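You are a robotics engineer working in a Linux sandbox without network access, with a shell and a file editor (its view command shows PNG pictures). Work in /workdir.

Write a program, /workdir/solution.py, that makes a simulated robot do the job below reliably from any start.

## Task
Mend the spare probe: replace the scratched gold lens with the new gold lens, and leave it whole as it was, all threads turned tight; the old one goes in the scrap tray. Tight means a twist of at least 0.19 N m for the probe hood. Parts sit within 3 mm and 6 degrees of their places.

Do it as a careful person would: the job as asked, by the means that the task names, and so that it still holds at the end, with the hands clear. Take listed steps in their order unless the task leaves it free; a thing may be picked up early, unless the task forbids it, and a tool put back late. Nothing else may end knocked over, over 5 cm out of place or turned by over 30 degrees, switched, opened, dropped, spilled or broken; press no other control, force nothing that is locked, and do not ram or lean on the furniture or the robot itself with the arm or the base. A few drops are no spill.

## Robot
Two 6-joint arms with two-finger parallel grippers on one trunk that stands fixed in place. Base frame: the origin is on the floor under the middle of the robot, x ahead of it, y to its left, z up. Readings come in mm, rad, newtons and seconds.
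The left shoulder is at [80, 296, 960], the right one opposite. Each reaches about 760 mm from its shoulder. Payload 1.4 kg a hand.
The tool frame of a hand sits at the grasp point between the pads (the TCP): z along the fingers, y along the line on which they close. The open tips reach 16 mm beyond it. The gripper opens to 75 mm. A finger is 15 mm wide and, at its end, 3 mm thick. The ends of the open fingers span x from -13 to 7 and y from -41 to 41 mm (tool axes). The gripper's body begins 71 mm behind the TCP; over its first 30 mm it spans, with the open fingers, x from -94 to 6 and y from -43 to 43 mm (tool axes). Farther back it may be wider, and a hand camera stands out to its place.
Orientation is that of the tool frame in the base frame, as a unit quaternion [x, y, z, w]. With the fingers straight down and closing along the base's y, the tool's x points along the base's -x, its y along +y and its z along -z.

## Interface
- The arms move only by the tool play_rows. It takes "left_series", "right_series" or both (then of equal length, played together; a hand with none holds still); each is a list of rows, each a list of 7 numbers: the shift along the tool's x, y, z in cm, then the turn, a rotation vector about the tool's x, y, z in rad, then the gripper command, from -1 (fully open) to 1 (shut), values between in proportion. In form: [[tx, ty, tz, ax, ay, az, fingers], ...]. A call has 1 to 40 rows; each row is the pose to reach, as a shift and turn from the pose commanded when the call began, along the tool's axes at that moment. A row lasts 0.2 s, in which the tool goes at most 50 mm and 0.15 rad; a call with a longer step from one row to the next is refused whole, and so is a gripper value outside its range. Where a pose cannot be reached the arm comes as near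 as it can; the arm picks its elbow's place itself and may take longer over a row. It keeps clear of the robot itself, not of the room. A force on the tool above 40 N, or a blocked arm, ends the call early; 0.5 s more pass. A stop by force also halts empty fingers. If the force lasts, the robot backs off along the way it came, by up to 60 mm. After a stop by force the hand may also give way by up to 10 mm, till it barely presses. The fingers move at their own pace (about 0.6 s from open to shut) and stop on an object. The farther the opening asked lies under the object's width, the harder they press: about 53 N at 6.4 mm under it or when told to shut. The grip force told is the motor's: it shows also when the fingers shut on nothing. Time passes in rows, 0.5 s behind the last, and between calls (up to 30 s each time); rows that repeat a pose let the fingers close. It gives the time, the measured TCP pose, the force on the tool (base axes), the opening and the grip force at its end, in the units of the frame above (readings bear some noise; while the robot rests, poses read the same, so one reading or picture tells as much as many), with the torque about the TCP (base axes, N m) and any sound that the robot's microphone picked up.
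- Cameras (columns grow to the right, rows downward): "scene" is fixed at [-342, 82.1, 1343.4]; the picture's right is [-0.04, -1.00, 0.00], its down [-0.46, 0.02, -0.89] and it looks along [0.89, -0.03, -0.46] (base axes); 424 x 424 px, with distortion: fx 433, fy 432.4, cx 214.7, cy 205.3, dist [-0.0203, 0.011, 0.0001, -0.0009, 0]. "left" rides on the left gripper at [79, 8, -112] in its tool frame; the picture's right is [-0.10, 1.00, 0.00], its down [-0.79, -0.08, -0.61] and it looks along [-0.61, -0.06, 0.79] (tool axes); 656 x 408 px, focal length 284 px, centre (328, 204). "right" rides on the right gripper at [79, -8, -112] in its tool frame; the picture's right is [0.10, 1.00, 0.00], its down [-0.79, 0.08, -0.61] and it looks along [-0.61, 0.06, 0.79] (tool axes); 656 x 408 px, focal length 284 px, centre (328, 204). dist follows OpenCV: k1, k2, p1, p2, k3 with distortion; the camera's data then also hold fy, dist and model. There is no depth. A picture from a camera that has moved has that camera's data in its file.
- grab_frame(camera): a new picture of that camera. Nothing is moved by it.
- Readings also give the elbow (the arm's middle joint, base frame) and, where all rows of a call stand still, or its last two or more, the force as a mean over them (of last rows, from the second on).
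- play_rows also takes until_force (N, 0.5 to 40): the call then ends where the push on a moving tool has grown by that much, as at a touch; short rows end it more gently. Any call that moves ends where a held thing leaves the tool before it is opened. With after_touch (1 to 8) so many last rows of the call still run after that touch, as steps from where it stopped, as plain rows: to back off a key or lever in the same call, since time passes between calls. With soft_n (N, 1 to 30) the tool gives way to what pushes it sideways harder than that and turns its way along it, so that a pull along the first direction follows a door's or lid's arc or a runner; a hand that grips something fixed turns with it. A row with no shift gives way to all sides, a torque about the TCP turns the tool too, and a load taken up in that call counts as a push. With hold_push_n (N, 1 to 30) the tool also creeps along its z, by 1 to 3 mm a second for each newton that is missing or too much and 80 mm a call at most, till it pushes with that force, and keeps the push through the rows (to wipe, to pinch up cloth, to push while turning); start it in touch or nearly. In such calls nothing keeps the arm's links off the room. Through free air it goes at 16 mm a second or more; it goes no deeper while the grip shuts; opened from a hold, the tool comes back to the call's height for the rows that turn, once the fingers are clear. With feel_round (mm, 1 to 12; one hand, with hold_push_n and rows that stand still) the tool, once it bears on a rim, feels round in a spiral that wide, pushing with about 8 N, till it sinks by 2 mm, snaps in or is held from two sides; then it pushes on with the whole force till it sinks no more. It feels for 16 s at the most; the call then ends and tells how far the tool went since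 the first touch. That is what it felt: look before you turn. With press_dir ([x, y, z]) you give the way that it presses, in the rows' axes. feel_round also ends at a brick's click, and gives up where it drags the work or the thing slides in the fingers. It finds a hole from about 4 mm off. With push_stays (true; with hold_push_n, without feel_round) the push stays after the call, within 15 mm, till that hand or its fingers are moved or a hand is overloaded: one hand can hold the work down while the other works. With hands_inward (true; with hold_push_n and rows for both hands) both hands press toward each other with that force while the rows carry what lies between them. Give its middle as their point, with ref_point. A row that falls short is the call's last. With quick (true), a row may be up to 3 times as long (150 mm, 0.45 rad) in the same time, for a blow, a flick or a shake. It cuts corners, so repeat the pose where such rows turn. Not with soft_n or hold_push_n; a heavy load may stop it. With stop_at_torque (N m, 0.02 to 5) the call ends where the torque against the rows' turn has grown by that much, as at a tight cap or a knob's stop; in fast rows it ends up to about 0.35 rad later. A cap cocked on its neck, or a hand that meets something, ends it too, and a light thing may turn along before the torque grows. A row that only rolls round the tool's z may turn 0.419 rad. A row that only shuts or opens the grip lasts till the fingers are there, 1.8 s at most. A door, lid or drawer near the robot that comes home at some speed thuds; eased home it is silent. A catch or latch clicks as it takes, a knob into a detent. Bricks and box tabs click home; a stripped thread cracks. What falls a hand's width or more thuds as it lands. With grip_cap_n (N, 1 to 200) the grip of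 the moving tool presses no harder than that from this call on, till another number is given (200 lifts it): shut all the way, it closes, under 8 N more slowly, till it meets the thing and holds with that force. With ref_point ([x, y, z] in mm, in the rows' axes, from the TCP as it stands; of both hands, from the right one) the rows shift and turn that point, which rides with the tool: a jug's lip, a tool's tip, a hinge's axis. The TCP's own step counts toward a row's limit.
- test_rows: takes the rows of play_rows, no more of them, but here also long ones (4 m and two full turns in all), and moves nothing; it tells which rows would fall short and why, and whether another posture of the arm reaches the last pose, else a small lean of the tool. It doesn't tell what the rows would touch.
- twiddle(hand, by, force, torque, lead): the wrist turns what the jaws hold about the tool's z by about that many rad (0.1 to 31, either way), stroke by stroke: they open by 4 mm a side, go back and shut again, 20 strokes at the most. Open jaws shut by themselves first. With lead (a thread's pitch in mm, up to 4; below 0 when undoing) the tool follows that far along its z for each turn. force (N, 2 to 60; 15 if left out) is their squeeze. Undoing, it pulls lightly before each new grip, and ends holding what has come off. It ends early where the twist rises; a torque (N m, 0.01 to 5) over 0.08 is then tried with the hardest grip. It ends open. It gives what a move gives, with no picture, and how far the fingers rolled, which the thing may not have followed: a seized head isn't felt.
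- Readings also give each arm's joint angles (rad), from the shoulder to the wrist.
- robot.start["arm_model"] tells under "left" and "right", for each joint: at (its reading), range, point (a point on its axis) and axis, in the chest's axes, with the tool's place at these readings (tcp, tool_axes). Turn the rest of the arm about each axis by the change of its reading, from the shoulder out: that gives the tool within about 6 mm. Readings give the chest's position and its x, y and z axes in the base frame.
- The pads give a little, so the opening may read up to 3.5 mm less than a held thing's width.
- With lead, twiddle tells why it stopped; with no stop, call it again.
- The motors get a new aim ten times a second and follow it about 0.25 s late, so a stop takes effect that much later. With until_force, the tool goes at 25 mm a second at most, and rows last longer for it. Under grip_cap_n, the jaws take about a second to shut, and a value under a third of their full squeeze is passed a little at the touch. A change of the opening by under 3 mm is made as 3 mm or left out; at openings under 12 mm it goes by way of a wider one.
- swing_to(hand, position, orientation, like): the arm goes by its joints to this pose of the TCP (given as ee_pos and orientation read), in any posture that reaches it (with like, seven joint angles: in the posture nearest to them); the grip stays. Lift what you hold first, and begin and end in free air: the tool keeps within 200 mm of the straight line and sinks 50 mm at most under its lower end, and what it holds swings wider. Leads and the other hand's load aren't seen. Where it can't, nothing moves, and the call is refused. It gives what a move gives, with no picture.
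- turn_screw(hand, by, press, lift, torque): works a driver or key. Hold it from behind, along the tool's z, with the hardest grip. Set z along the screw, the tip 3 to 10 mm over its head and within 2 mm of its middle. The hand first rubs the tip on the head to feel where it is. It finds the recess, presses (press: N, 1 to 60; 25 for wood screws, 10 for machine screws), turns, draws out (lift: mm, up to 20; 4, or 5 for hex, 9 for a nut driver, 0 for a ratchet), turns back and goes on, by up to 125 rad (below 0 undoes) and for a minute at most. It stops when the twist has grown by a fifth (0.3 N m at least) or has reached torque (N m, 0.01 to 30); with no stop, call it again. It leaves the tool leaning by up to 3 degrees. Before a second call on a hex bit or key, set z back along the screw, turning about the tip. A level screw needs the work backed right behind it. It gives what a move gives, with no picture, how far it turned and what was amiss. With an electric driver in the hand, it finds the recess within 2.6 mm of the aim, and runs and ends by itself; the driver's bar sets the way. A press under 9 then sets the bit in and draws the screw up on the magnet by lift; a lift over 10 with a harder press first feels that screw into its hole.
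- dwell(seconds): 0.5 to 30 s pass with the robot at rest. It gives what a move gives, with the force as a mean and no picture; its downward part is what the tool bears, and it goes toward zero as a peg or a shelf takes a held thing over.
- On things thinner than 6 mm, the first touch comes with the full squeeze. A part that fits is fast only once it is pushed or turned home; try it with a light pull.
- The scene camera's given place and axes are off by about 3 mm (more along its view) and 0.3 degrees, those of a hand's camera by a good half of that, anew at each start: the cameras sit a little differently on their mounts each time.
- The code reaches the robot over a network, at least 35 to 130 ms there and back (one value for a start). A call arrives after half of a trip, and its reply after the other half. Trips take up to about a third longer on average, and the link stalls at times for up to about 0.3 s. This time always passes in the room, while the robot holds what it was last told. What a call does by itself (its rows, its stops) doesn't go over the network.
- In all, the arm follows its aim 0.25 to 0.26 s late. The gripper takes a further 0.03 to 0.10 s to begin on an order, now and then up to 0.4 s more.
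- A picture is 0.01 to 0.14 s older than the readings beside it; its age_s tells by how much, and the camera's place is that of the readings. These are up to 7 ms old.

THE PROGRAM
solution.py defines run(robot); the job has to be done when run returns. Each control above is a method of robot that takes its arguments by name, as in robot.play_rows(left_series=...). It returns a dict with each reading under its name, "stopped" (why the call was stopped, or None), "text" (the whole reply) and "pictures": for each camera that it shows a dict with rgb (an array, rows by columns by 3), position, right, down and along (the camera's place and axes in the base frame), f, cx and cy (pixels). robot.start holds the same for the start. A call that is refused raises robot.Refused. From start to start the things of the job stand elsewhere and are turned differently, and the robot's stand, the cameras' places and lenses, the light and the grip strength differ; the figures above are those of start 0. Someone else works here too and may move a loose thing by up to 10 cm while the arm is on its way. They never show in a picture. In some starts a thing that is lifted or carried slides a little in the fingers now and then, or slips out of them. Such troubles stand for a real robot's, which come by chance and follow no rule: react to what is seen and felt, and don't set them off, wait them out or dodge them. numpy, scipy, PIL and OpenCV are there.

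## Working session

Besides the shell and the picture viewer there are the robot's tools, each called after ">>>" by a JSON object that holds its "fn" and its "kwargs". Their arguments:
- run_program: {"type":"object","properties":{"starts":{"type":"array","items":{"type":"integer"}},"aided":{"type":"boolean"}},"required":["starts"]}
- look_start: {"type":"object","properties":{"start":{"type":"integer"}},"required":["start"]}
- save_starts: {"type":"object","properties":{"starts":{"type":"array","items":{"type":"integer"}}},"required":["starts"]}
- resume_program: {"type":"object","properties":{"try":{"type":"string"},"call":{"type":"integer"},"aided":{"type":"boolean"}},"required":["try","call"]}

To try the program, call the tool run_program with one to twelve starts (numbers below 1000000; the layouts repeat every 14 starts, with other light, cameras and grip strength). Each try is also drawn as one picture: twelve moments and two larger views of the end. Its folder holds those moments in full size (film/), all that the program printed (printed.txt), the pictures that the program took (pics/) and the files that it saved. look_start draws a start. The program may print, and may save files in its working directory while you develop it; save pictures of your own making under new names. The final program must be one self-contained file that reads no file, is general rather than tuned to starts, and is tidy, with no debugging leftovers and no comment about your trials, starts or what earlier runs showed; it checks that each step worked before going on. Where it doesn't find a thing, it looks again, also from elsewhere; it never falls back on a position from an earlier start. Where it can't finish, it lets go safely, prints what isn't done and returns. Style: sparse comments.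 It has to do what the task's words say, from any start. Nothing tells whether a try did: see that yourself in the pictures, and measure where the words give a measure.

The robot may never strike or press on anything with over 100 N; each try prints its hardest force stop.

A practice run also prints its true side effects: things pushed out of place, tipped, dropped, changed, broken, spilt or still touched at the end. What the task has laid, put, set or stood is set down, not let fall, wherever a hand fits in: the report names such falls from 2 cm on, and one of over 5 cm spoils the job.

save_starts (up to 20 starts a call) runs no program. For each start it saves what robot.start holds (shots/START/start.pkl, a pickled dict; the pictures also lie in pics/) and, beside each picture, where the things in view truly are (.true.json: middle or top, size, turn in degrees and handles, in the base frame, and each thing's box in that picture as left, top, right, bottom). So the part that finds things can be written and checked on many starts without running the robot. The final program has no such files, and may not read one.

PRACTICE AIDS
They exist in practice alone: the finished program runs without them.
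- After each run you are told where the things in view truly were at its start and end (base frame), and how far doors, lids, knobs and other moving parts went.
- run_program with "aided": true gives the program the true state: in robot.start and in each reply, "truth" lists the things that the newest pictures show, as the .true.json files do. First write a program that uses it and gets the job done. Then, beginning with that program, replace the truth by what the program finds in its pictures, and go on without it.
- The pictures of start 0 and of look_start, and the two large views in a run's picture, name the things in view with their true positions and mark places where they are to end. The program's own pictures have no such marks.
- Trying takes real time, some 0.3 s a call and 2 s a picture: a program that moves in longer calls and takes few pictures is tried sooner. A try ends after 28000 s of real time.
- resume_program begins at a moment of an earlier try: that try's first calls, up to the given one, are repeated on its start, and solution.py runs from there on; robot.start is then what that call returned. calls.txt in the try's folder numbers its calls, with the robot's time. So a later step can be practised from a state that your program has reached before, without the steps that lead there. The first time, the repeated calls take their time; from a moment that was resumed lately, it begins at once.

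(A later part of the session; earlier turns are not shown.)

```bash
mkdir -p /workdir/dev && cd /workdir && cat > dev/base.py <<'E'
import numpy as np, cv2, pickle, json, time
from scipy.spatial.transform import Rotation as Rot

DOWN = np.diag([-1.0, 1.0, -1.0])
def Rz(a): return Rot.from_rotvec([0, 0, a]).as_matrix()
def Ry(a): return Rot.from_rotvec([0, a, 0]).as_matrix()
def Rx(a): return Rot.from_rotvec([a, 0, 0]).as_matrix()
np.set_printoptions(precision=2, suppress=True, linewidth=160)

class Arm:
    def __init__(s, robot, hand):
        s.robot, s.hand = robot, hand
        s.take(robot.start)
        s.grip = -1.0
        s.log = []
    def take(s, r):
        s.r = r
        s.p = np.array(r[s.hand + '_ee_pos'], float)
        s.R = Rot.from_quat(r[s.hand + '_orientation']).as_matrix()
        s.width = r[s.hand + '_gripper_width']
        s.F = np.array(r[s.hand + '_ft_force']); s.T = np.array(r[s.hand + '_ft_torque'])
        return r
    def rows(s, rows, **kw):
        return s.take(s.robot.play_rows(**{s.hand + '_series': [[float(x) for x in r] for r in rows]}, **kw))
    def move(s, p, R=None, step=30.0, hold=0, **kw):
        R = s.R if R is None else R
        d = s.R.T @ (np.asarray(p, float) - s.p)
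        w = Rot.from_matrix(s.R.T @ R).as_rotvec()
        n = int(max(1, np.ceil(np.linalg.norm(d) / step), np.ceil(np.linalg.norm(w) / 0.12)))
        rows = [[*(d * k / n / 10), *(w * k / n), s.grip] for k in range(1, n + 1)]
        return s.rows(rows + rows[-1:] * hold, **kw)
    def snap(s):
        r = s.robot.grab_frame(camera=s.hand)
        return r
E
cat dev/base.py > solution.py; cat >> solution.py <<'E'

def run(robot):
    a = Arm(robot, 'left')
    T = {t['name']: t for t in robot.start['truth'] if 'centre' in t}
    print(T)
    P = np.array(T['probe hood']['centre'])
    R = Rz(np.radians(45)) @ DOWN
    u = np.array([.707, .707, 0])
    r = a.move(np.array([P[0], P[1], 1020]) - 120 * u, R)
    print(r.keys()); print(r['text']); print(r['pictures'].keys())
    r = a.snap(); print(r.keys()); print(r['text']); print(r.get('truth'))
    for d, z, pit in ((60, 1000, -0.4), (0, 960, -0.3), (60, 930, 0), (0, 900, 0)):
        tgt = np.array([P[0], P[1], z]) - d * u
        Rt = Rz(np.radians(45)) @ Ry(pit) @ DOWN
        for k in range(2):
            r = a.move(tgt, Rt)
            print(tgt, a.p - tgt, np.degrees(Rot.from_matrix(a.R @ Rt.T).as_rotvec()), r['stopped'], a.F, a.T, r['t'])
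        a.snap()
    tgt = np.array([P[0], P[1], 930]) - 90 * u
    a.move(tgt, R)
    tgt = np.array([P[0], P[1], 840]) - 110 * u
    a.move(tgt, R); a.snap()
E
```

```text
(no output)
```

>>> {"fn": "run_program", "kwargs": {"starts": [4], "aided": true}}

```text
start 4: the program ran to its end; ended at 14 s after 17 calls; force stops 0; side effects: none; picture: runs/003_start4/film.png
truly, at the start (base frame, mm): gold lens middle [531.0, 37.0, 750.0], turned 145.0 degrees; red stop ring middle [477.0, 194.0, 849.0], turned -45.0 degrees; probe hood middle [477.0, 194.0, 837.0], turned -45.0 degrees; scrap tray top [619.0, 124.0, 743.0], turned -45.0 degrees; optical flat case middle [237.0, 421.0, 749.0], turned -47.0 degrees; leaflet middle [631.0, 454.0, 873.0], turned -45.0 degrees
truly, at the end (base frame, mm): gold lens middle [531.0, 37.0, 750.0], turned 145.0 degrees; probe hood middle [477.0, 194.0, 837.0], turned -45.0 degrees; scrap tray top [619.0, 124.0, 743.0], turned -45.0 degrees; scrap tray middle [619.0, 124.0, 752.0], turned -45.0 degrees; leaflet middle [631.0, 454.0, 873.0], turned -45.0 degrees
rt by 20.0 mm and 0.07 rad)
right_ee_pos: [300.0, -244.7, 882.5]
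right_orientation: [-0.002, 1.0, 0.005, 0.006]
right_ft_force: [0.7, 0.3, -0.4]
right_ft_torque: [-0.02, -0.03, 0.04]
right_gripper_width: 75.0
right_grasp_force: 0.2
right_joint angles: [0.188, 0.127, 0.0, 2.084, 0.916, 1.562, 0.183]
right_elbow: [113.1, -289.9, 1221.9]
left joints allow a turn about the tool's z of: [0.175, -1.047]
chest position: [0.1, 0.0, 960.1]
chest axes: [[1.0, 0.0, 0.0], [0.0, 1.0, 0.0], [0.0, 0.0, 1.0]]
dict_keys([])
dict_keys(['stopped', 'text', 'taken', 'truth', 'pictures'])
taken
[{'name': 'gold lens', 'centre': [531.0, 37.0, 750.0], 'size': [30.0, 30.0, 21.0], 'yaw': 145.0, 'tilt': 0, 'foot_top_z': [740.0, 761.0]}, {'name': 'red stop ring', 'centre': [477.0, 194.0, 849.0], 'size': [30.0, 30.0, 21.0], 'yaw': -45.0, 'tilt': 0, 'foot_top_z': [839.0, 860.0]}, {'name': 'probe hood', 'centre': [477.0, 194.0, 837.0], 'size': [44.0, 44.0, 65.0], 'yaw': -45.0, 'tilt': 0, 'foot_top_z': [805.0, 869.0]}, {'name': 'scrap tray', 'top': [619.0, 124.0, 743.0], 'size': [92.0, 76.0], 'yaw': -45.0}, {'name': 'scrap tray', 'centre': [619.0, 124.0, 752.0], 'size': [100.0, 85.0, 24.0], 'yaw': -45.0, 'tilt': 0, 'foot_top_z': [740.0, 764.0]}, {'name': 'sphere case', 'centre': [166.0, 350.0, 752.0], 'size': [36.0, 36.0, 24.0], 'yaw': -47.0, 'tilt': 0, 'foot_top_z': [740.0, 764.0]}, {'name': 'optical flat case', 'centre': [237.0, 421.0, 749.0], 'size': [42.0, 36.0, 18.0], 'yaw': -47.0, 'tilt': 0, 'foot_top_z': [740.0, 758.0]}, {'name': 'leaflet', 'centre': [631.0, 454.0, 873.0], 'size': [420.0, 193.0, 265.0], 'yaw': -45.0, 'tilt': 0, 'foot_top_z': [740.0, 1005.0]}]
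[ 434.58  151.58 1000.  ] [-10.68   3.32   0.5 ] [-0.04  2.98 -0.26] None [-3.7  2.7 -1.9] [-0.01  0.07 -0.02] 3.4
[ 434.58  151.58 1000.  ] [2.72 4.12 1.3 ] [ 0.98 -0.37  0.93] None [-3.4  3.3 -2.6] [ 0.04  0.08 -0.03] 4.2
[477. 194. 960.] [1.4 0.5 1.6] [ 1.78 -1.37  1.77] None [-4.   0.8 -1.6] [0.06 0.03 0.06] 5.6
[477. 194. 960.] [ 1.7 -3.7  3.4] [-0.36 -0.73 -0.76] None [-4.5  0.7 -0.3] [ 0.03 -0.02  0.04] 6.4
[434.58 151.58 930.  ] [15.12  2.22  6.8 ] [-0.07 -3.13 -1.31] None [-0.1 -0.6  1.1] [-0.02 -0.04  0.  ] 7.8
[434.58 151.58 930.  ] [ 0.02  0.52 -3.4 ] [-0.62  0.61  0.03] None [0.8 0.3 0.2] [ 0.   -0.08 -0.02] 8.6
[477. 194. 900.] [-18.   -4.3  -5.7] [-0.28  3.36  1.31] None [-4.1 -0.4 -0.2] [-0.02  0.05  0.04] 10.0
[477. 194. 900.] [-0.5 -4.8  5.3] [-0.74 -0.31 -0.33] None [-4.1  0.5 -0.8] [-0.01  0.04  0.02] 10.8
```

```bash
cd /workdir/runs/003_start4; ls . pics film; head -c 3500 printed.txt | tail -c 2400; cat calls.txt | cut -c1-200
```

```text
.:
calls.txt
film
film.png
pics
printed.txt
solution.py

film:
00_0s.png
01_0s.png
02_6s.png
03_6s.png
04_6s.png
05_6s.png
06_11s.png
07_11s.png
08_11s.png
09_11s.png
10_14s.png
11_14s.png

pics:
000_left.json
000_left.png
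000_right.json
000_right.png
000_scene.json
000_scene.png
002_left.json
002_left.png
005_left.json
005_left.png
009_left.json
009_left.png
012_left.json
012_left.png
016_left.json
016_left.png
019_left.json
019_left.png
, 'right_gripper_width', 'right_grasp_force', 'right_joint angles', 'right_elbow', "left joints allow a turn about the tool's z of", 'chest position', 'chest axes', 'truth', 'pictures'])
t: 1.8
left_ee_pos: [363.4, 148.3, 1020.4]
left_orientation: [-0.285, 0.958, -0.015, 0.006]
left_ft_force: [-3.2, 1.4, -1.4]
left_ft_torque: [-0.06, 0.0, -0.04]
left_gripper_width: 75.0
left_grasp_force: 0.0
left_joint angles: [0.351, 0.347, 0.0, 1.253, 1.513, 1.555, 0.929]
left_elbow: [162.9, 262.1, 1208.2]
left hand out of reach, approached as far as the arm can: row 6 (row 6: joint 4 at its end (1 is at the shoulder); short by 20.0 mm and 0.07 rad)
right_ee_pos: [300.0, -244.7, 882.5]
right_orientation: [-0.002, 1.0, 0.005, 0.006]
right_ft_force: [0.7, 0.3, -0.4]
right_ft_torque: [-0.02, -0.03, 0.04]
right_gripper_width: 75.0
right_grasp_force: 0.2
right_joint angles: [0.188, 0.127, 0.0, 2.084, 0.916, 1.562, 0.183]
right_elbow: [113.1, -289.9, 1221.9]
left joints allow a turn about the tool's z of: [0.175, -1.047]
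chest position: [0.1, 0.0, 960.1]
chest axes: [[1.0, 0.0, 0.0], [0.0, 1.0, 0.0], [0.0, 0.0, 1.0]]
dict_keys([])
dict_keys(['stopped', 'text', 'taken', 'truth', 'pictures'])
taken
[{'name': 'gold lens', 'centre': [531.0, 37.0, 750.0], 'size': [30.0, 30.0, 21.0], 'yaw': 145.0, 'tilt': 0, 'foot_top_z': [740.0, 761.0]}, {'name': 'red stop ring', 'centre': [477.0, 194.0, 849.0], 'size': [30.0, 30.0, 21.0], 'yaw': -45.0, 'tilt': 0, 'foot_top_z': [839.0, 860.0]}, {'name': 'probe hood', 'centre': [477.0, 194.0, 837.0], 'size': [44.0, 44.0, 65.0], 'yaw': -45.0, 'tilt': 0, 'foot_top_z': [805.0, 869.0]}, {'name': 'scrap tray', 'top': [619.0, 124.0, 743.0], 'size': [92.0, 76.0], 'yaw': -45.0}, {'name': 'scrap tray', 'centre': [619.0, 124.0, 752.0], 'size': [100.0, 85.0, 24.0], 'yaw': -45.0, 'tilt': 0, 'foot_top_z': [740.0, 764.0]}, {'name': 'sphere case', 'centre': [166.0, 350.0, 752.0], 'size': [36.0, 36.0, 24.0], 'yaw': -47.0, 'tilt': 0, 'foot_top_z': [740.0, 764.0]}, {'name': 'optical flat case', 'centre': [237.0, 421.0, 749.0], 'size': [42.0, 36.0, 18.0], 'yaw': -47.0, 'tilt': 0, 'foot_top_z': [740.0, 758.0]}, {'name': 'leaflet', 'centre': [631.0, 454.0, 873.0], 'size': [420.0, 193.0, 265.0], 'yaw': -45.0, 'tilt': 0, 'foot_top_z': [740.0, 1005.0]}]
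[ 434.58  151.58 1000.  ] [-10.68   3.32   0.5 ] [-0.04  2.98 -0.26] None [-3.7  2.7 -1.9] [-0.01  0.07 -0.02] 3.4
[ 434.581 1.8 s play_rows
2 1.9 s grab_frame
3 3.4 s play_rows
4 4.2 s play_rows
5 4.3 s grab_frame
6 5.6 s play_rows
7 6.4 s play_rows
8 6.5 s grab_frame
9 7.8 s play_rows
10 8.6 s play_rows
11 8.7 s grab_frame
12 10.0 s play_rows
13 10.8 s play_rows
14 10.9 s grab_frame
15 12.2 s play_rows
16 13.4 s play_rows
17 13.5 s grab_frame
```

View /workdir/runs/003_start4/film.png

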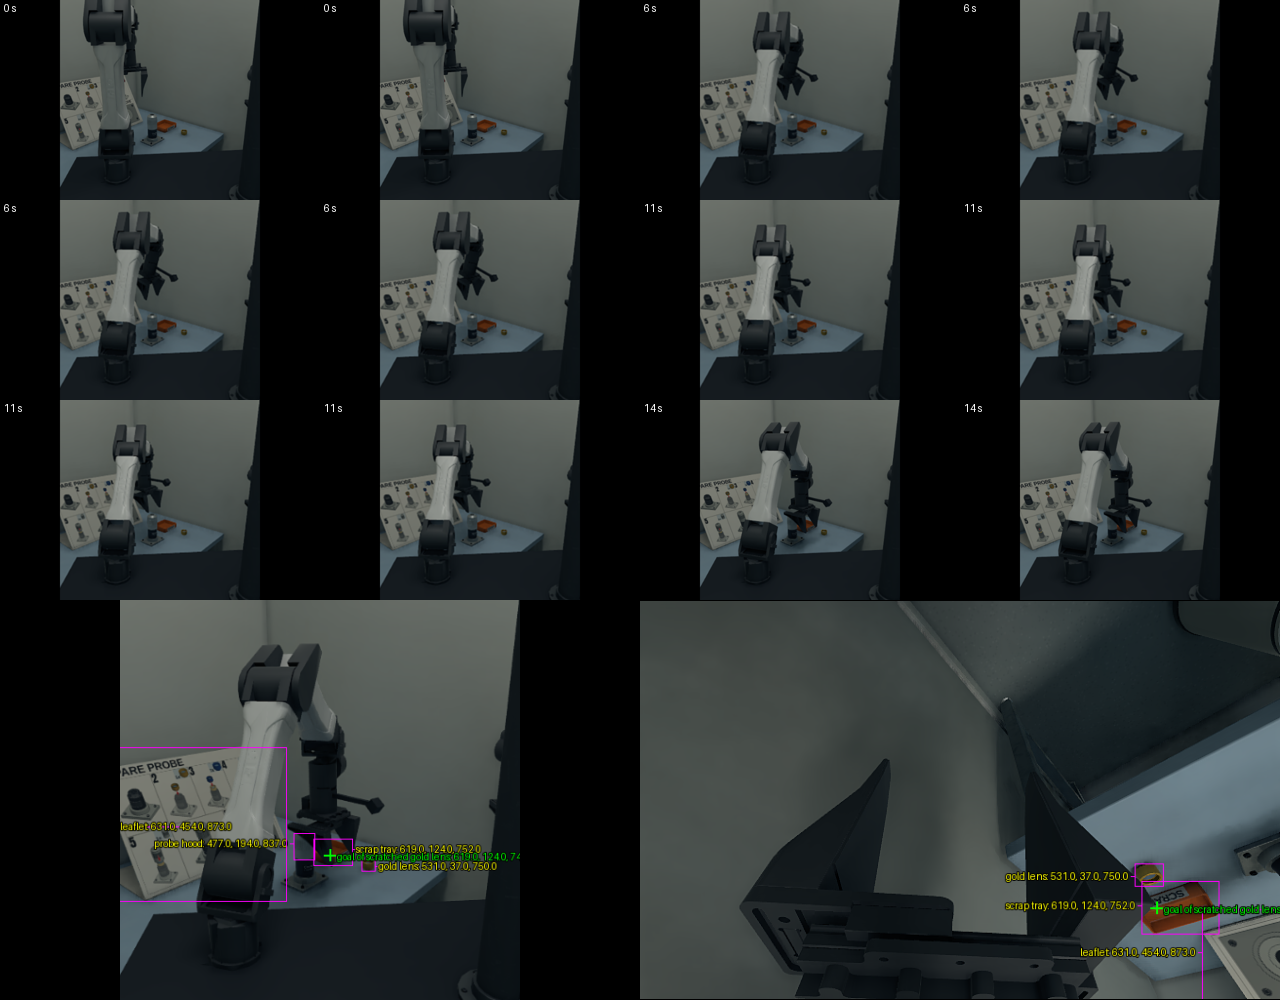

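```bash
cd /workdir; cat > dev/mont.py <<'E'
import sys,glob,cv2,numpy as np,os
def mont(files,out,cols=3,crop=None,scale=1.0,gain=1.5):
    ims=[]
    for f in files:
        im=cv2.imread(f) if isinstance(f,str) else f
        if crop: im=im[crop[1]:crop[3],crop[0]:crop[2]]
        im=cv2.resize(im,None,fx=scale,fy=scale,interpolation=cv2.INTER_CUBIC if scale>1 else cv2.INTER_AREA)
        im=np.clip(im.astype(np.float32)*gain,0,255).astype(np.uint8)
        if isinstance(f,str): cv2.putText(im,os.path.basename(f)[:-4],(3,14),0,0.45,(0,255,255),1)
        ims.append(im)
    h=max(i.shape[0] for i in ims); w=max(i.shape[1] for i in ims)
    ims=[cv2.copyMakeBorder(i,0,h-i.shape[0],0,w-i.shape[1],0) for i in ims]
    while len(ims)%cols: ims.append(np.zeros_like(ims[0]))
    cv2.imwrite(out,np.vstack([np.hstack(ims[i:i+cols]) for i in range(0,len(ims),cols)]))
if __name__=='__main__':
    import argparse
    p=argparse.ArgumentParser(); p.add_argument('files',nargs='+'); p.add_argument('-o',default='/workdir/view/m.png'); p.add_argument('-c',type=int,default=3)
    p.add_argument('--crop',type=int,nargs=4); p.add_argument('-s',type=float,default=1); p.add_argument('-g',type=float,default=1.5)
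    a=p.parse_args(); mont(a.files,a.o,a.c,a.crop,a.s,a.g)
E
python3 dev/mont.py runs/003_start4/pics/0{02,05,09,12,16,19}_left.png -c 2
```

```text
(no output)
```

View /workdir/view/m.png

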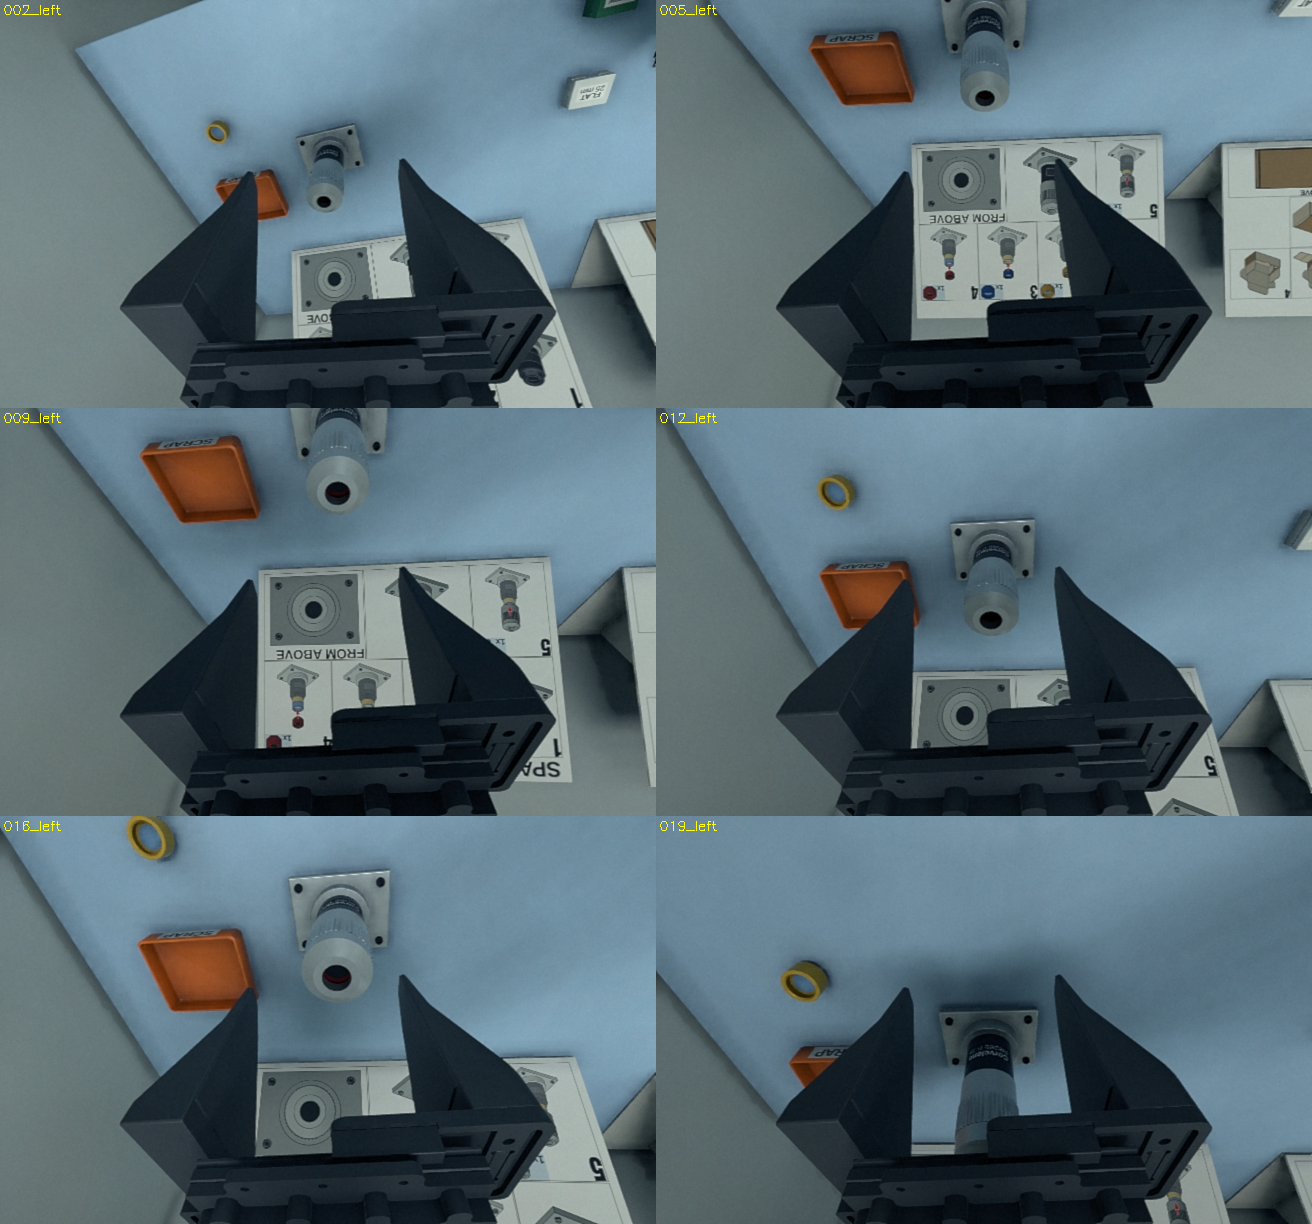

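```bash
cd /workdir; python3 - <<'E'
import cv2,numpy as np,sys
sys.path.insert(0,'dev')
from mont import mont
d='runs/003_start4/pics/'
def c(f,x0,y0,x1,y1,s): return cv2.resize(cv2.imread(d+f)[y0:y1,x0:x1][::-1,::-1],None,fx=s,fy=s,interpolation=cv2.INTER_CUBIC)
mont([c('016_left.png',270,40,410,200,4),c('019_left.png',265,180,405,340,4),c('005_left.png',255,135,515,320,3),c('019_left.png',110,130,190,210,6)],'view/m.png',2)
E
```

```text
(no output)
```

View /workdir/view/m.png

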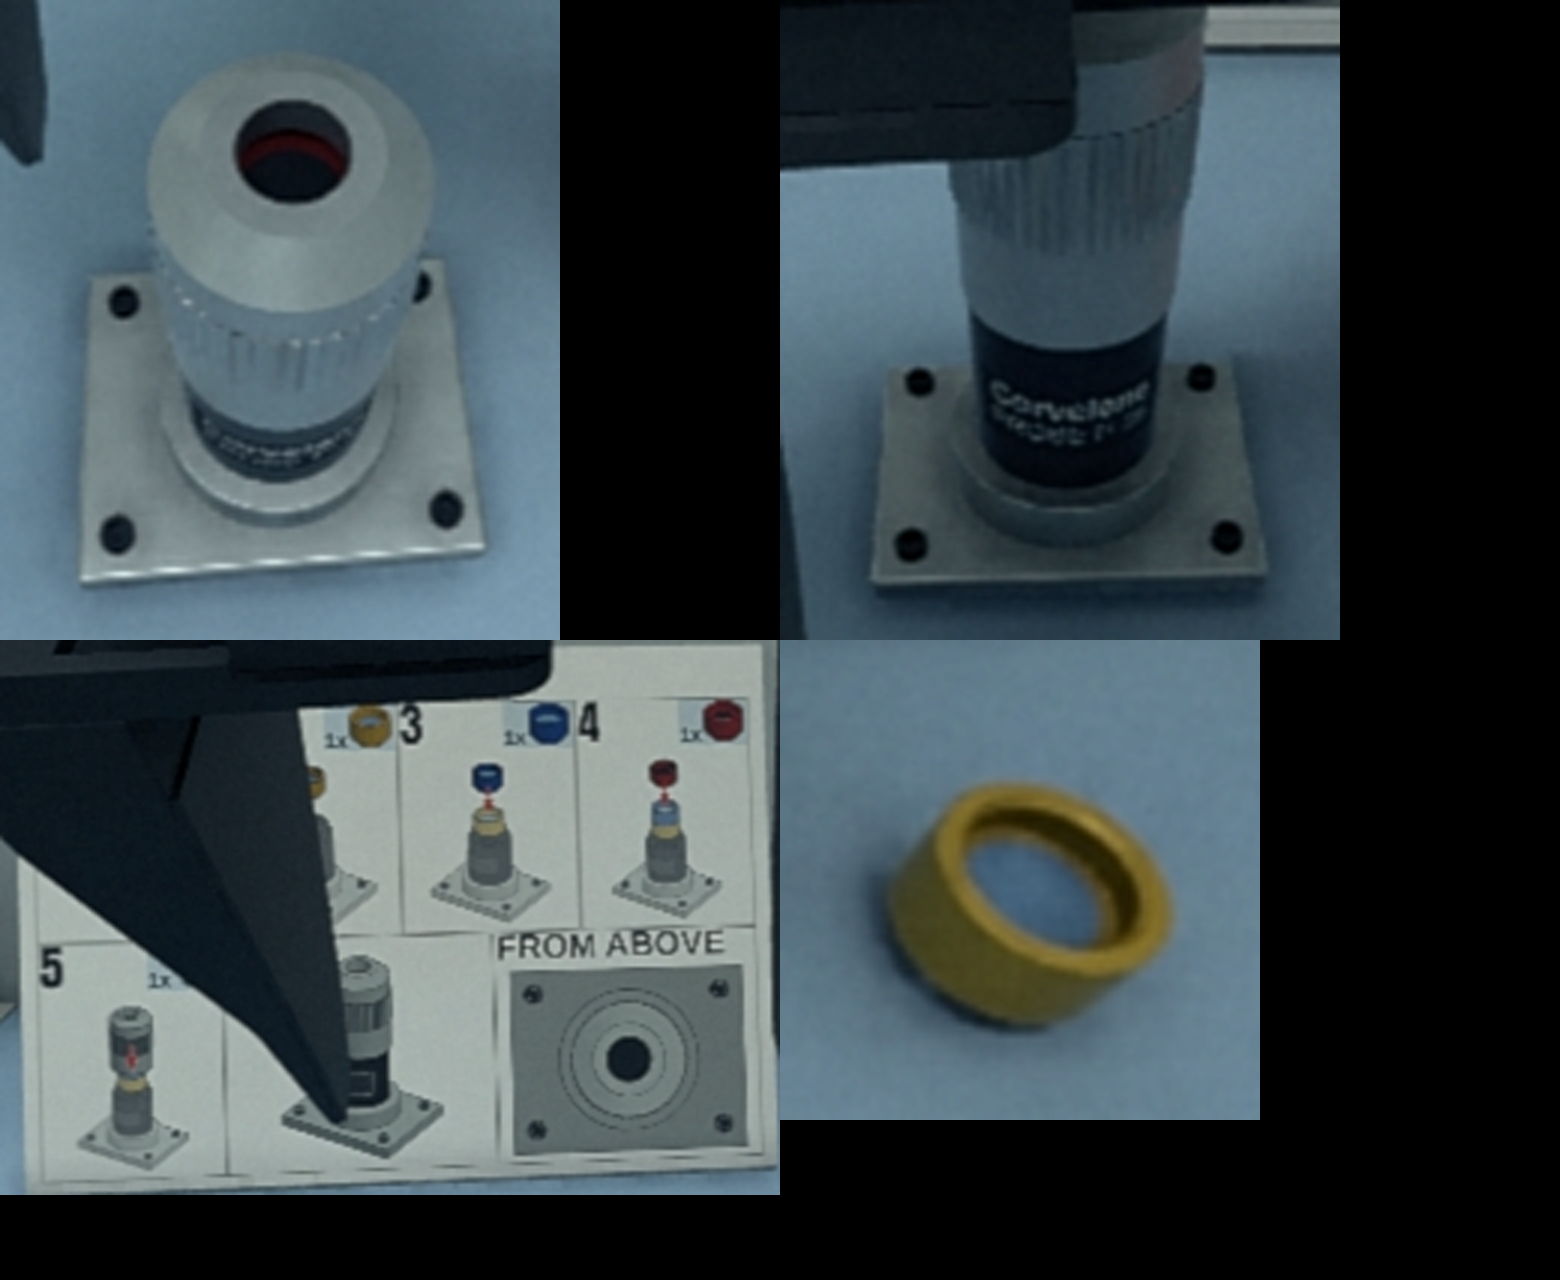

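```bash
cd /workdir && cat > dev/base.py <<'E'
import numpy as np, cv2, pickle, json, time
from scipy.spatial.transform import Rotation as Rot

DOWN = np.diag([-1.0, 1.0, -1.0])
def Rz(a): return Rot.from_rotvec([0, 0, a]).as_matrix()
def Ry(a): return Rot.from_rotvec([0, a, 0]).as_matrix()
def Rx(a): return Rot.from_rotvec([a, 0, 0]).as_matrix()
def rv(R): return Rot.from_matrix(R).as_rotvec()
def mat(w): return Rot.from_rotvec(w).as_matrix()
np.set_printoptions(precision=2, suppress=True, linewidth=160)

class Arm:
    def __init__(s, robot, hand):
        s.robot, s.hand = robot, hand
        s.take(robot.start)
        s.cp, s.cR = s.p.copy(), s.R.copy()
        s.grip = -1.0
        s.log = []
    def take(s, r):
        s.r = r
        s.p = np.array(r[s.hand + '_ee_pos'], float)
        s.R = Rot.from_quat(r[s.hand + '_orientation']).as_matrix()
        s.q = np.array(r[s.hand + '_joint angles'])
        s.width = r[s.hand + '_gripper_width']
        s.F = np.array(r[s.hand + '_ft_force']); s.T = np.array(r[s.hand + '_ft_torque'])
        return r
    def path(s, poses, **kw):
        rows = [[*(s.cR.T @ (p - s.cp) / 10), *rv(s.cR.T @ R), s.grip] for p, R in poses]
        r = s.take(s.robot.play_rows(**{s.hand + '_series': [[float(x) for x in r] for r in rows]}, **kw))
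        s.cp, s.cR = np.array(poses[-1][0], float), poses[-1][1].copy()
        return r
    def line(s, p, R=None, step=30.0, turn=0.12):
        R = s.cR if R is None else R
        d = np.asarray(p, float) - s.cp
        w = rv(R @ s.cR.T)
        n = int(max(1, np.ceil(np.linalg.norm(d) / step), np.ceil(np.linalg.norm(w) / turn)))
        return [(s.cp + d * k / n, mat(w * k / n) @ s.cR) for k in range(1, n + 1)]
    def move(s, p, R=None, step=30.0, hold=0, **kw):
        P = s.line(p, R, step)
        return s.path(P + P[-1:] * hold, **kw)
    def snap(s):
        return s.robot.grab_frame(camera=s.hand)
    def show(s, tag=''):
        print(f"{tag:10s} t{s.r['t']:.1f} cmd", s.cp, 'err', s.p - s.cp, np.degrees(rv(s.R @ s.cR.T)), 'F', s.F, 'T', s.T, 'w', s.width, s.r['stopped'] or '')
E
cat dev/base.py > solution.py; cat >> solution.py <<'E'

def run(robot):
    a = Arm(robot, 'left')
    T = {t['name']: t for t in robot.start['truth'] if 'centre' in t}
    P = np.array(T['probe hood']['centre'])
    R = DOWN
    c = np.array([P[0], P[1], 920.])
    a.move(c, R); a.show('go'); print(a.r['text'][:50])
    a.move(c, R, hold=5); a.show('hold')
    for ax in range(3):
        for d in (2, 4, 6, 8, 10, 12, 10, 8, 6, 4, 2, 0, -2, -4, -6, -8, -10, -12, 0):
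            e = np.zeros(3); e[ax] = d
            a.move(c + e, R); a.show(f'ax{ax} {d}')
    for k in range(4):
        a.move(c + np.random.RandomState(k).uniform(-30, 30, 3) + [0, 0, 20], R); a.move(c, R); a.show('ret')
        poses = []
        for i, amp in enumerate(np.linspace(1, 0, 12)):
            s = (-1) ** i * amp
            poses += [(c + s * np.array([10, 6, 6.]), mat(s * np.array([.03, .03, .03])) @ R)]
        a.path(poses); a.show('dither')
E
```

```text
(no output)
```

>>> {"fn": "run_program", "kwargs": {"starts": [4], "aided": true}}

```text
start 4: the program ran to its end; ended at 71 s after 71 calls; force stops 0; side effects: none; picture: runs/004_start4/film.png
truly, at the start (base frame, mm): gold lens middle [531.0, 37.0, 750.0], turned 145.0 degrees; red stop ring middle [477.0, 194.0, 849.0], turned -45.0 degrees; probe hood middle [477.0, 194.0, 837.0], turned -45.0 degrees; scrap tray top [619.0, 124.0, 743.0], turned -45.0 degrees; optical flat case middle [237.0, 421.0, 749.0], turned -47.0 degrees; leaflet middle [631.0, 454.0, 873.0], turned -45.0 degrees
truly, at the end (base frame, mm): gold lens middle [531.0, 37.0, 750.0], turned 145.0 degrees; red stop ring middle [477.0, 194.0, 849.0], turned -45.0 degrees; probe hood middle [477.0, 194.0, 837.0], turned -45.0 degrees; scrap tray top [619.0, 124.0, 743.0], turned -45.0 degrees; scrap tray middle [619.0, 124.0, 752.0], turned -45.0 degrees; leaflet middle [631.0, 454.0, 873.0], turned -45.0 degrees; optical flat case middle [237.0, 421.0, 749.0], turned -47.0 degrees
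4  7.1] [-1.03 -0.8   0.23] F [-1.2 -0.8 -0.2] T [-0.02  0.06  0.  ] w 75.0 
ax2 6      t43.6 cmd [477. 194. 926.] err [ 0.1 -5.3  9. ] [-1.03 -0.8   0.23] F [ 0.8 -0.6  0.7] T [-0.01 -0.01  0.03] w 75.0 
ax2 4      t44.5 cmd [477. 194. 924.] err [-1.4 -5.3  9.6] [-0.92 -0.34  0.23] F [ 1.3 -1.8  1.4] T [-0.02  0.04  0.04] w 75.0 
ax2 2      t45.3 cmd [477. 194. 922.] err [-1.6 -4.9  8.8] [-0.92 -0.34  0.23] F [ 1.4 -0.3  1.6] T [0.01 0.02 0.06] w 75.0 
ax2 0      t46.1 cmd [477. 194. 920.] err [-1.7 -4.7  7.7] [-0.8  -0.23  0.23] F [ 2.  -0.4  2.1] T [-0.03  0.04  0.01] w 75.0 
ax2 -2     t47.0 cmd [477. 194. 918.] err [-1.4 -4.8  8.1] [-0.8  -0.11  0.23] F [ 2.2 -1.2  0.3] T [-0.02  0.03  0.04] w 75.0 
ax2 -4     t47.8 cmd [477. 194. 916.] err [-2.2 -4.5  6.5] [-0.8   0.11  0.34] F [1.6 0.2 0.9] T [0.   0.04 0.02] w 75.0 
ax2 -6     t48.7 cmd [477. 194. 914.] err [-1.4 -4.6  8.2] [-0.8  -0.11  0.23] F [ 0.4 -0.8  1.6] T [-0.02  0.06  0.03] w 75.0 
ax2 -8     t49.6 cmd [477. 194. 912.] err [-0.9 -4.6  7.6] [-0.8  -0.11  0.23] F [ 2.1 -1.8  1.8] T [-0.04  0.04  0.03] w 75.0 
ax2 -10    t50.4 cmd [477. 194. 910.] err [-1.1 -4.6  7.3] [-0.8  -0.11  0.23] F [ 1.4 -1.   1.4] T [0.01 0.06 0.04] w 75.0 
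ax2 -12    t51.2 cmd [477. 194. 908.] err [-2.7 -4.2  4.6] [-0.69  0.34  0.34] F [ 1.8 -0.5  1.8] T [0.01 0.04 0.02] w 75.0 
ax2 0      t52.1 cmd [477. 194. 920.] err [-0.8 -4.5 -2.7] [-0.8   0.    0.34] F [-3.4  0.1 -1.9] T [-0.03 -0.05 -0.01] w 75.0 
ret        t53.8 cmd [477. 194. 920.] err [-3.8 -0.5 -3.9] [-0.57  0.8  -0.23] F [ 2.6 -0.5  1.1] T [ 0.    0.02 -0.04] w 75.0 
dither     t56.9 cmd [477. 194. 920.] err [ -2.8  -2.2 -11.8] [-0.34  0.57  0.  ] F [-1.9  0.5 -1.4] T [-0.03  0.    0.  ] w 75.0 
ret        t58.5 cmd [477. 194. 920.] err [  1.9  -1.6 -12.3] [-0.57 -0.69 -0.23] F [-1.7  1.7 -0.7] T [-0.03 -0.01 -0.06] w 75.0 
dither     t61.5 cmd [477. 194. 920.] err [ -1.7  -1.6 -10.1] [-0.34  0.34  0.11] F [ 1.6 -0.3  1.3] T [-0.01  0.02  0.  ] w 75.0 
ret        t63.6 cmd [477. 194. 920.] err [-5.6 -5.8 -6.8] [-0.11  0.92  0.92] F [3.8 0.2 1.8] T [-0.06  0.06  0.09] w 75.0 
dither     t66.6 cmd [477. 194. 920.] err [ -3.   -5.8 -12.3] [-0.23  0.34  0.23] F [-0.2  1.  -1. ] T [ 0.   -0.01  0.01] w 75.0 
ret        t68.3 cmd [477. 194. 920.] err [-2.   0.3 -8.4] [-0.23  0.46 -0.46] F [3.5 0.2 0.5] T [ 0.02  0.   -0.01] w 75.0 
dither     t71.3 cmd [477. 194. 920.] err [ -1.6  -1.3 -12.3] [-0.23  0.34  0.11] F [0.  1.2 0.2] T [-0.04 -0.01 -0.01] w 75.0
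```

```bash
cd /workdir; cat $(ls -d runs/* | tail -1)/printed.txt | sed 's/cmd \[[^]]*\]//'
```

```text
go         t2.2  err [4.5 0.1 2.8] [-1.26 -1.72 -0.34] F [-4.9  1.2 -1.1] T [-0.05  0.02 -0.04] w 75.0 
t: 2.2
left_ee_pos: [481.5, 194.1, 922.8]
left_ori
hold       t4.0  err [1.4 0.7 5.5] [-1.15 -1.15 -0.11] F [-5.4  1.8 -1.8] T [-0.06 -0.02 -0.03] w 75.0 
ax0 2      t4.9  err [1.8 0.3 6.6] [-1.26 -1.26 -0.11] F [-6.1  2.5 -2.4] T [-0.01 -0.02 -0.02] w 75.0 
ax0 4      t5.7  err [ 1.7 -0.6  6.4] [-1.15 -1.15 -0.11] F [-6.3  1.3 -1.6] T [-0.02  0.   -0.01] w 75.0 
ax0 6      t6.6  err [ 0.3 -0.4  7.3] [-1.15 -1.15 -0.11] F [-6.7  1.  -1.7] T [-0.05 -0.05 -0.01] w 75.0 
ax0 8      t7.5  err [ 0.9 -1.1  7.7] [-1.26 -1.26 -0.11] F [-7.   2.1 -1.7] T [-0.12 -0.04 -0.01] w 75.0 
ax0 10     t8.4  err [ 0.8 -1.5  8.2] [-1.15 -1.15 -0.11] F [-7.   1.4 -1. ] T [-0.05 -0.04 -0.02] w 75.0 
ax0 12     t9.2  err [ 1.2 -1.5  7.2] [-1.15 -1.26 -0.11] F [-6.7  0.8 -1.3] T [-0.06  0.01 -0.01] w 75.0 
ax0 10     t10.1  err [ 2.5 -1.3  7.6] [-1.15 -1.15 -0.11] F [-0.4 -0.2  0.2] T [-0.03  0.   -0.02] w 75.0 
ax0 8      t10.9  err [ 1.7 -0.9  4.3] [-1.03 -0.46 -0.11] F [ 2.  -0.1  0.7] T [-0.03  0.02 -0.03] w 75.0 
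ax0 6      t11.7  err [ 0.2 -0.6  0.8] [-0.8   0.46 -0.11] F [ 3.2 -0.6  1.9] T [-0.07  0.05  0.  ] w 75.0 
ax0 4      t12.6  err [-1.6  0.1 -4.4] [-0.46  1.49 -0.11] F [ 4.6 -1.5  1.2] T [-0.02  0.08 -0.01] w 75.0 
ax0 2      t13.4  err [ -2.9   0.8 -10.2] [-0.34  2.41 -0.11] F [ 5.8 -1.   1.4] T [-0.06  0.06 -0.03] w 75.0 
ax0 0      t14.2  err [ -1.5   0.9 -13. ] [-0.34  2.64 -0.11] F [ 5.9 -0.5  0.6] T [-0.04  0.04 -0.02] w 75.0 
ax0 -2     t15.2  err [ -1.5   1.2 -12.6] [-0.34  2.52 -0.23] F [ 6.8 -1.6  0.9] T [ 0.    0.07 -0.06] w 75.0 
ax0 -4     t16.0  err [ -2.5   1.8 -12.7] [-0.34  2.75 -0.11] F [ 6.5 -1.6  0.7] T [-0.04  0.07 -0.04] w 75.0 
ax0 -6     t16.8  err [ -2.1   2.  -11.3] [-0.34  2.64 -0.11] F [ 5.9 -1.2  0.3] T [-0.04  0.04 -0.04] w 75.0 
ax0 -8     t17.6  err [ -2.3   2.6 -11.7] [-0.34  2.64 -0.11] F [ 6.8 -1.2  1.4] T [-0.03  0.02 -0.06] w 75.0 
ax0 -10    t18.6  err [ -1.8   1.5 -12.1] [-0.34  2.64 -0.11] F [ 5.  -1.5  1.2] T [-0.04  0.07 -0.01] w 75.0 
ax0 -12    t19.4  err [ -1.9   2.2 -10.9] [-0.34  2.52 -0.11] F [ 5.8 -1.5  0.7] T [-0.02  0.07 -0.02] w 75.0 
ax0 0      t20.2  err [ 0.7 -1.3  3.7] [-1.15 -1.15 -0.11] F [-4.8  2.  -1.1] T [-0.06 -0.04  0.  ] w 75.0 
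ax1 2      t21.1  err [-0.6 -2.6  3.7] [-1.03 -0.69  0.  ] F [-5.7  1.5 -2.4] T [-0.04 -0.02 -0.02] w 75.0 
ax1 4      t22.0  err [-0.1 -3.4  3.8] [-1.03 -0.69  0.11] F [-5.4  1.3 -1.3] T [-0.07 -0.06  0.05] w 75.0 
ax1 6      t22.8  err [ 0.3 -4.6  3.8] [-1.03 -0.8   0.23] F [-2.3  0.2  0.2] T [ 0.01 -0.04 -0.01] w 75.0 
ax1 8      t23.7  err [ 0.3 -6.4  3.8] [-1.03 -0.8   0.23] F [-2.6  0.  -1. ] T [-0.04 -0.03  0.06] w 75.0 
ax1 10     t24.5  err [ 0.6 -7.   3.7] [-1.03 -0.8   0.34] F [-1.7  0.7  0.7] T [-0.05 -0.05  0.04] w 75.0 
ax1 12     t25.3  err [ 1.3 -6.8  4. ] [-1.03 -0.8   0.34] F [-1.6  0.7 -1.6] T [-0.08  0.01  0.04] w 75.0 
ax1 10     t26.2  err [ 1.3 -4.9  4. ] [-1.03 -0.8   0.34] F [-1.   0.5 -0.2] T [-0.04 -0.01  0.01] w 75.0 
ax1 8      t27.0  err [ 1.2 -3.2  4. ] [-1.03 -0.8   0.23] F [-3.2  0.4 -2. ] T [-0.07 -0.02  0.  ] w 75.0 
ax1 6      t27.8  err [ 0.8 -2.3  4.1] [-1.03 -0.8   0.11] F [-2.5  1.3 -1.8] T [-0.04 -0.02  0.01] w 75.0 
ax1 4      t28.7  err [ 0.6 -0.9  3.9] [-1.03 -0.8   0.  ] F [-4.3  1.1 -1.2] T [-0.03 -0.02 -0.01] w 75.0 
ax1 2      t29.5  err [1.4 0.7 5.1] [-1.03 -0.92  0.  ] F [-5.7  1.4 -2.6] T [-0.02 -0.01 -0.02] w 75.0 
ax1 0      t30.3  err [1.1 2.6 5.1] [-1.03 -0.92  0.  ] F [-6.   1.7 -1.4] T [-0.01 -0.03 -0.02] w 75.0 
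ax1 -2     t31.2  err [0.8 2.1 5.7] [-1.03 -0.92 -0.11] F [-6.4  1.4 -0.7] T [-0.05 -0.03 -0.04] w 75.0 
ax1 -4     t32.0  err [0.5 3.1 5.6] [-1.03 -0.92 -0.11] F [-5.   2.4 -1.2] T [-0.07 -0.05 -0.01] w 75.0 
ax1 -6     t32.8  err [-0.1  2.4  5.8] [-1.15 -0.92 -0.11] F [-5.9  2.7 -2.1] T [-0.04 -0.01 -0.04] w 75.0 
ax1 -8     t33.6  err [1.1 3.  7.2] [-1.15 -1.26 -0.11] F [-5.2  1.2 -2.2] T [-0.03 -0.02 -0.03] w 75.0 
ax1 -10    t34.5  err [1.4 2.1 6.7] [-1.15 -1.26 -0.23] F [-7.2  2.  -1.9] T [-0.02 -0.04 -0.02] w 75.0 
ax1 -12    t35.3  err [1.4 2.4 6.7] [-1.15 -1.15 -0.23] F [-6.5  1.9 -1.9] T [-0.05 -0.02 -0.03] w 75.0 
ax1 0      t36.1  err [ 2.1 -7.3  6.2] [-1.15 -1.15  0.11] F [ 2.  -0.2  0.7] T [-0.06  0.    0.03] w 75.0 
ax2 2      t37.0  err [ 2.  -7.1  4.2] [-1.15 -1.15  0.23] F [-1.7 -0.5 -1. ] T [-0.06  0.    0.07] w 75.0 
ax2 4      t37.8  err [ 1.6 -6.7  2.5] [-1.03 -0.92  0.23] F [-2.4  0.7 -1.4] T [-0.01 -0.04  0.02] w 75.0 
ax2 6      t38.6  err [-0.5 -6.2  0.9] [-0.92 -0.46  0.23] F [-4.3  1.3 -1.6] T [-0.04 -0.05  0.06] w 75.0 
ax2 8      t39.5  err [ 0.2 -5.8  2. ] [-1.03 -0.57  0.23] F [-5.4  0.7 -1.9] T [-0.05 -0.02  0.03] w 75.0 
ax2 10     t40.3  err [-0.6 -5.6  1.1] [-0.92 -0.46  0.23] F [-5.8  1.5 -1.5] T [-0.05 -0.02  0.03] w 75.0 
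ax2 12     t41.1  err [ 0.4 -5.6  3.3] [-1.03 -0.8   0.23] F [-5.5  1.6 -1.8] T [-0.04 -0.03  0.06] w 75.0 
ax2 10     t42.0  err [ 0.  -5.5  5.3] [-1.03 -0.8   0.23] F [-1.4  0.3  0.1] T [-0.05 -0.05  0.  ] w 75.0 
ax2 8      t42.8  err [ 0.1 -5.4  7.1] [-1.03 -0.8   0.23] F [-1.2 -0.8 -0.2] T [-0.02  0.06  0.  ] w 75.0 
ax2 6      t43.6  err [ 0.1 -5.3  9. ] [-1.03 -0.8   0.23] F [ 0.8 -0.6  0.7] T [-0.01 -0.01  0.03] w 75.0 
ax2 4      t44.5  err [-1.4 -5.3  9.6] [-0.92 -0.34  0.23] F [ 1.3 -1.8  1.4] T [-0.02  0.04  0.04] w 75.0 
ax2 2      t45.3  err [-1.6 -4.9  8.8] [-0.92 -0.34  0.23] F [ 1.4 -0.3  1.6] T [0.01 0.02 0.06] w 75.0 
ax2 0      t46.1  err [-1.7 -4.7  7.7] [-0.8  -0.23  0.23] F [ 2.  -0.4  2.1] T [-0.03  0.04  0.01] w 75.0 
ax2 -2     t47.0  err [-1.4 -4.8  8.1] [-0.8  -0.11  0.23] F [ 2.2 -1.2  0.3] T [-0.02  0.03  0.04] w 75.0 
ax2 -4     t47.8  err [-2.2 -4.5  6.5] [-0.8   0.11  0.34] F [1.6 0.2 0.9] T [0.   0.04 0.02] w 75.0 
ax2 -6     t48.7  err [-1.4 -4.6  8.2] [-0.8  -0.11  0.23] F [ 0.4 -0.8  1.6] T [-0.02  0.06  0.03] w 75.0 
ax2 -8     t49.6  err [-0.9 -4.6  7.6] [-0.8  -0.11  0.23] F [ 2.1 -1.8  1.8] T [-0.04  0.04  0.03] w 75.0 
ax2 -10    t50.4  err [-1.1 -4.6  7.3] [-0.8  -0.11  0.23] F [ 1.4 -1.   1.4] T [0.01 0.06 0.04] w 75.0 
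ax2 -12    t51.2  err [-2.7 -4.2  4.6] [-0.69  0.34  0.34] F [ 1.8 -0.5  1.8] T [0.01 0.04 0.02] w 75.0 
ax2 0      t52.1  err [-0.8 -4.5 -2.7] [-0.8   0.    0.34] F [-3.4  0.1 -1.9] T [-0.03 -0.05 -0.01] w 75.0 
ret        t53.8  err [-3.8 -0.5 -3.9] [-0.57  0.8  -0.23] F [ 2.6 -0.5  1.1] T [ 0.    0.02 -0.04] w 75.0 
dither     t56.9  err [ -2.8  -2.2 -11.8] [-0.34  0.57  0.  ] F [-1.9  0.5 -1.4] T [-0.03  0.    0.  ] w 75.0 
ret        t58.5  err [  1.9  -1.6 -12.3] [-0.57 -0.69 -0.23] F [-1.7  1.7 -0.7] T [-0.03 -0.01 -0.06] w 75.0 
dither     t61.5  err [ -1.7  -1.6 -10.1] [-0.34  0.34  0.11] F [ 1.6 -0.3  1.3] T [-0.01  0.02  0.  ] w 75.0 
ret        t63.6  err [-5.6 -5.8 -6.8] [-0.11  0.92  0.92] F [3.8 0.2 1.8] T [-0.06  0.06  0.09] w 75.0 
dither     t66.6  err [ -3.   -5.8 -12.3] [-0.23  0.34  0.23] F [-0.2  1.  -1. ] T [ 0.   -0.01  0.01] w 75.0 
ret        t68.3  err [-2.   0.3 -8.4] [-0.23  0.46 -0.46] F [3.5 0.2 0.5] T [ 0.02  0.   -0.01] w 75.0 
dither     t71.3  err [ -1.6  -1.3 -12.3] [-0.23  0.34  0.11] F [0.  1.2 0.2] T [-0.04 -0.01 -0.01] w 75.0 
```

```bash
cd /workdir && python3 - <<'E'
s=open('dev/base.py').read()
s=s.replace('''class Arm:
    def __init__(s, robot, hand):
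        s.robot, s.hand = robot, hand
''','''J = [0, 1, 3, 4, 5, 6]
class Chain:
    def __init__(s, m, chest):
        s.at = np.array(m['at'])[J]
        s.range = np.array(m['range'])[J]
        s.point = np.array(m['point'])[J] + chest
        s.axis = np.array(m['axis'])[J]; s.axis /= np.linalg.norm(s.axis, axis=1)[:, None]
        s.tcp = np.array(m['tcp']) + chest
        s.tool = Rot.from_matrix(np.array(m['tool_axes']).T).as_matrix()
    def fk(s, q, jac=False):
        R, t = np.eye(3), np.zeros(3)
        ax, pt = [], []
        for a, p, d in zip(s.axis, s.point, q - s.at):
            ax.append(R @ a); pt.append(R @ p + t)
            M = mat(a * d)
            t = t + R @ (p - M @ p); R = R @ M
        p = R @ s.tcp + t
        if jac:
            return p, R @ s.tool, np.vstack([np.cross(ax, p - np.array(pt)).T, np.array(ax).T])
        return p, R @ s.tool
    def ik(s, p, R, q):
        q = np.array(q, float)
        for _ in range(30):
            p0, R0, Jm = s.fk(q, True)
            e = np.r_[p - p0, rv(R @ R0.T)]
            d = np.linalg.solve(Jm, e)
            q += d * min(1, 0.4 / max(1e-9, np.abs(d).max()))
            if np.abs(d).max() < 1e-6: break
        return q

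class Arm:
    def __init__(s, robot, hand):
        s.robot, s.hand = robot, hand
        s.chain = Chain(robot.start['arm_model'][hand], np.array(robot.start['chest position']))
''')
s=s.replace("np.array(r[s.hand + '_joint angles'])","np.array(r[s.hand + '_joint angles'])[J]")
s=s.replace("""poses[-1][1].copy()
""","""poses[-1][1].copy()
        s.log.append(dict(kind='move', cp=s.cp, cR=s.cR, p=s.p, R=s.R, q=s.q, F=s.F, T=s.T, t=r['t']))
""")
s=s.replace("""        return s.robot.grab_frame(camera=s.hand)
""","""        r = s.robot.grab_frame(camera=s.hand)
        s.log.append(dict(kind='pic', cp=s.cp, cR=s.cR, p=s.p, R=s.R, q=s.q, F=s.F, T=s.T, pic=r['pictures'][s.hand], truth=r.get('truth')))
        return r['pictures'][s.hand]
""")
open('dev/base.py','w').write(s)
E
cat dev/base.py > solution.py; cat >> solution.py <<'E'

def run(robot):
    a = Arm(robot, 'left')
    T = {t['name']: t for t in robot.start['truth'] if 'centre' in t}
    P = np.array(T['probe hood']['centre'])
    c = np.array([P[0] - 20, P[1], 925.])
    a.move([a.p[0] + 60, a.p[1] - 50, 980], DOWN)
    a.move(c, DOWN); a.snap()
    q0 = a.chain.ik(c, DOWN, a.q)
    for j in range(6):
        amp = [.008, .008, .008, .02, .02, .02][j]
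        for d in (1, 2, 3, 4, 5, 4, 3, 2, 1, 0, -1, -2, -3, -4, -5, -4, -3, -2, -1, 0):
            q = q0.copy(); q[j] += d * amp
            a.move(*a.chain.fk(q))
            if d in (5, -5): a.snap()
    rs = np.random.RandomState(0)
    for k in range(12):
        a.move(c + rs.uniform(-1, 1, 3) * [40, 40, 20] + [-10, 0, 10], Rz(rs.uniform(-1, 1)) @ mat(rs.uniform(-.1, .1, 3)) @ DOWN); a.snap()
    pickle.dump(dict(log=a.log, model=robot.start['arm_model'], truth=T), open('log.pkl', 'wb'))
E
```

```text
(no output)
```

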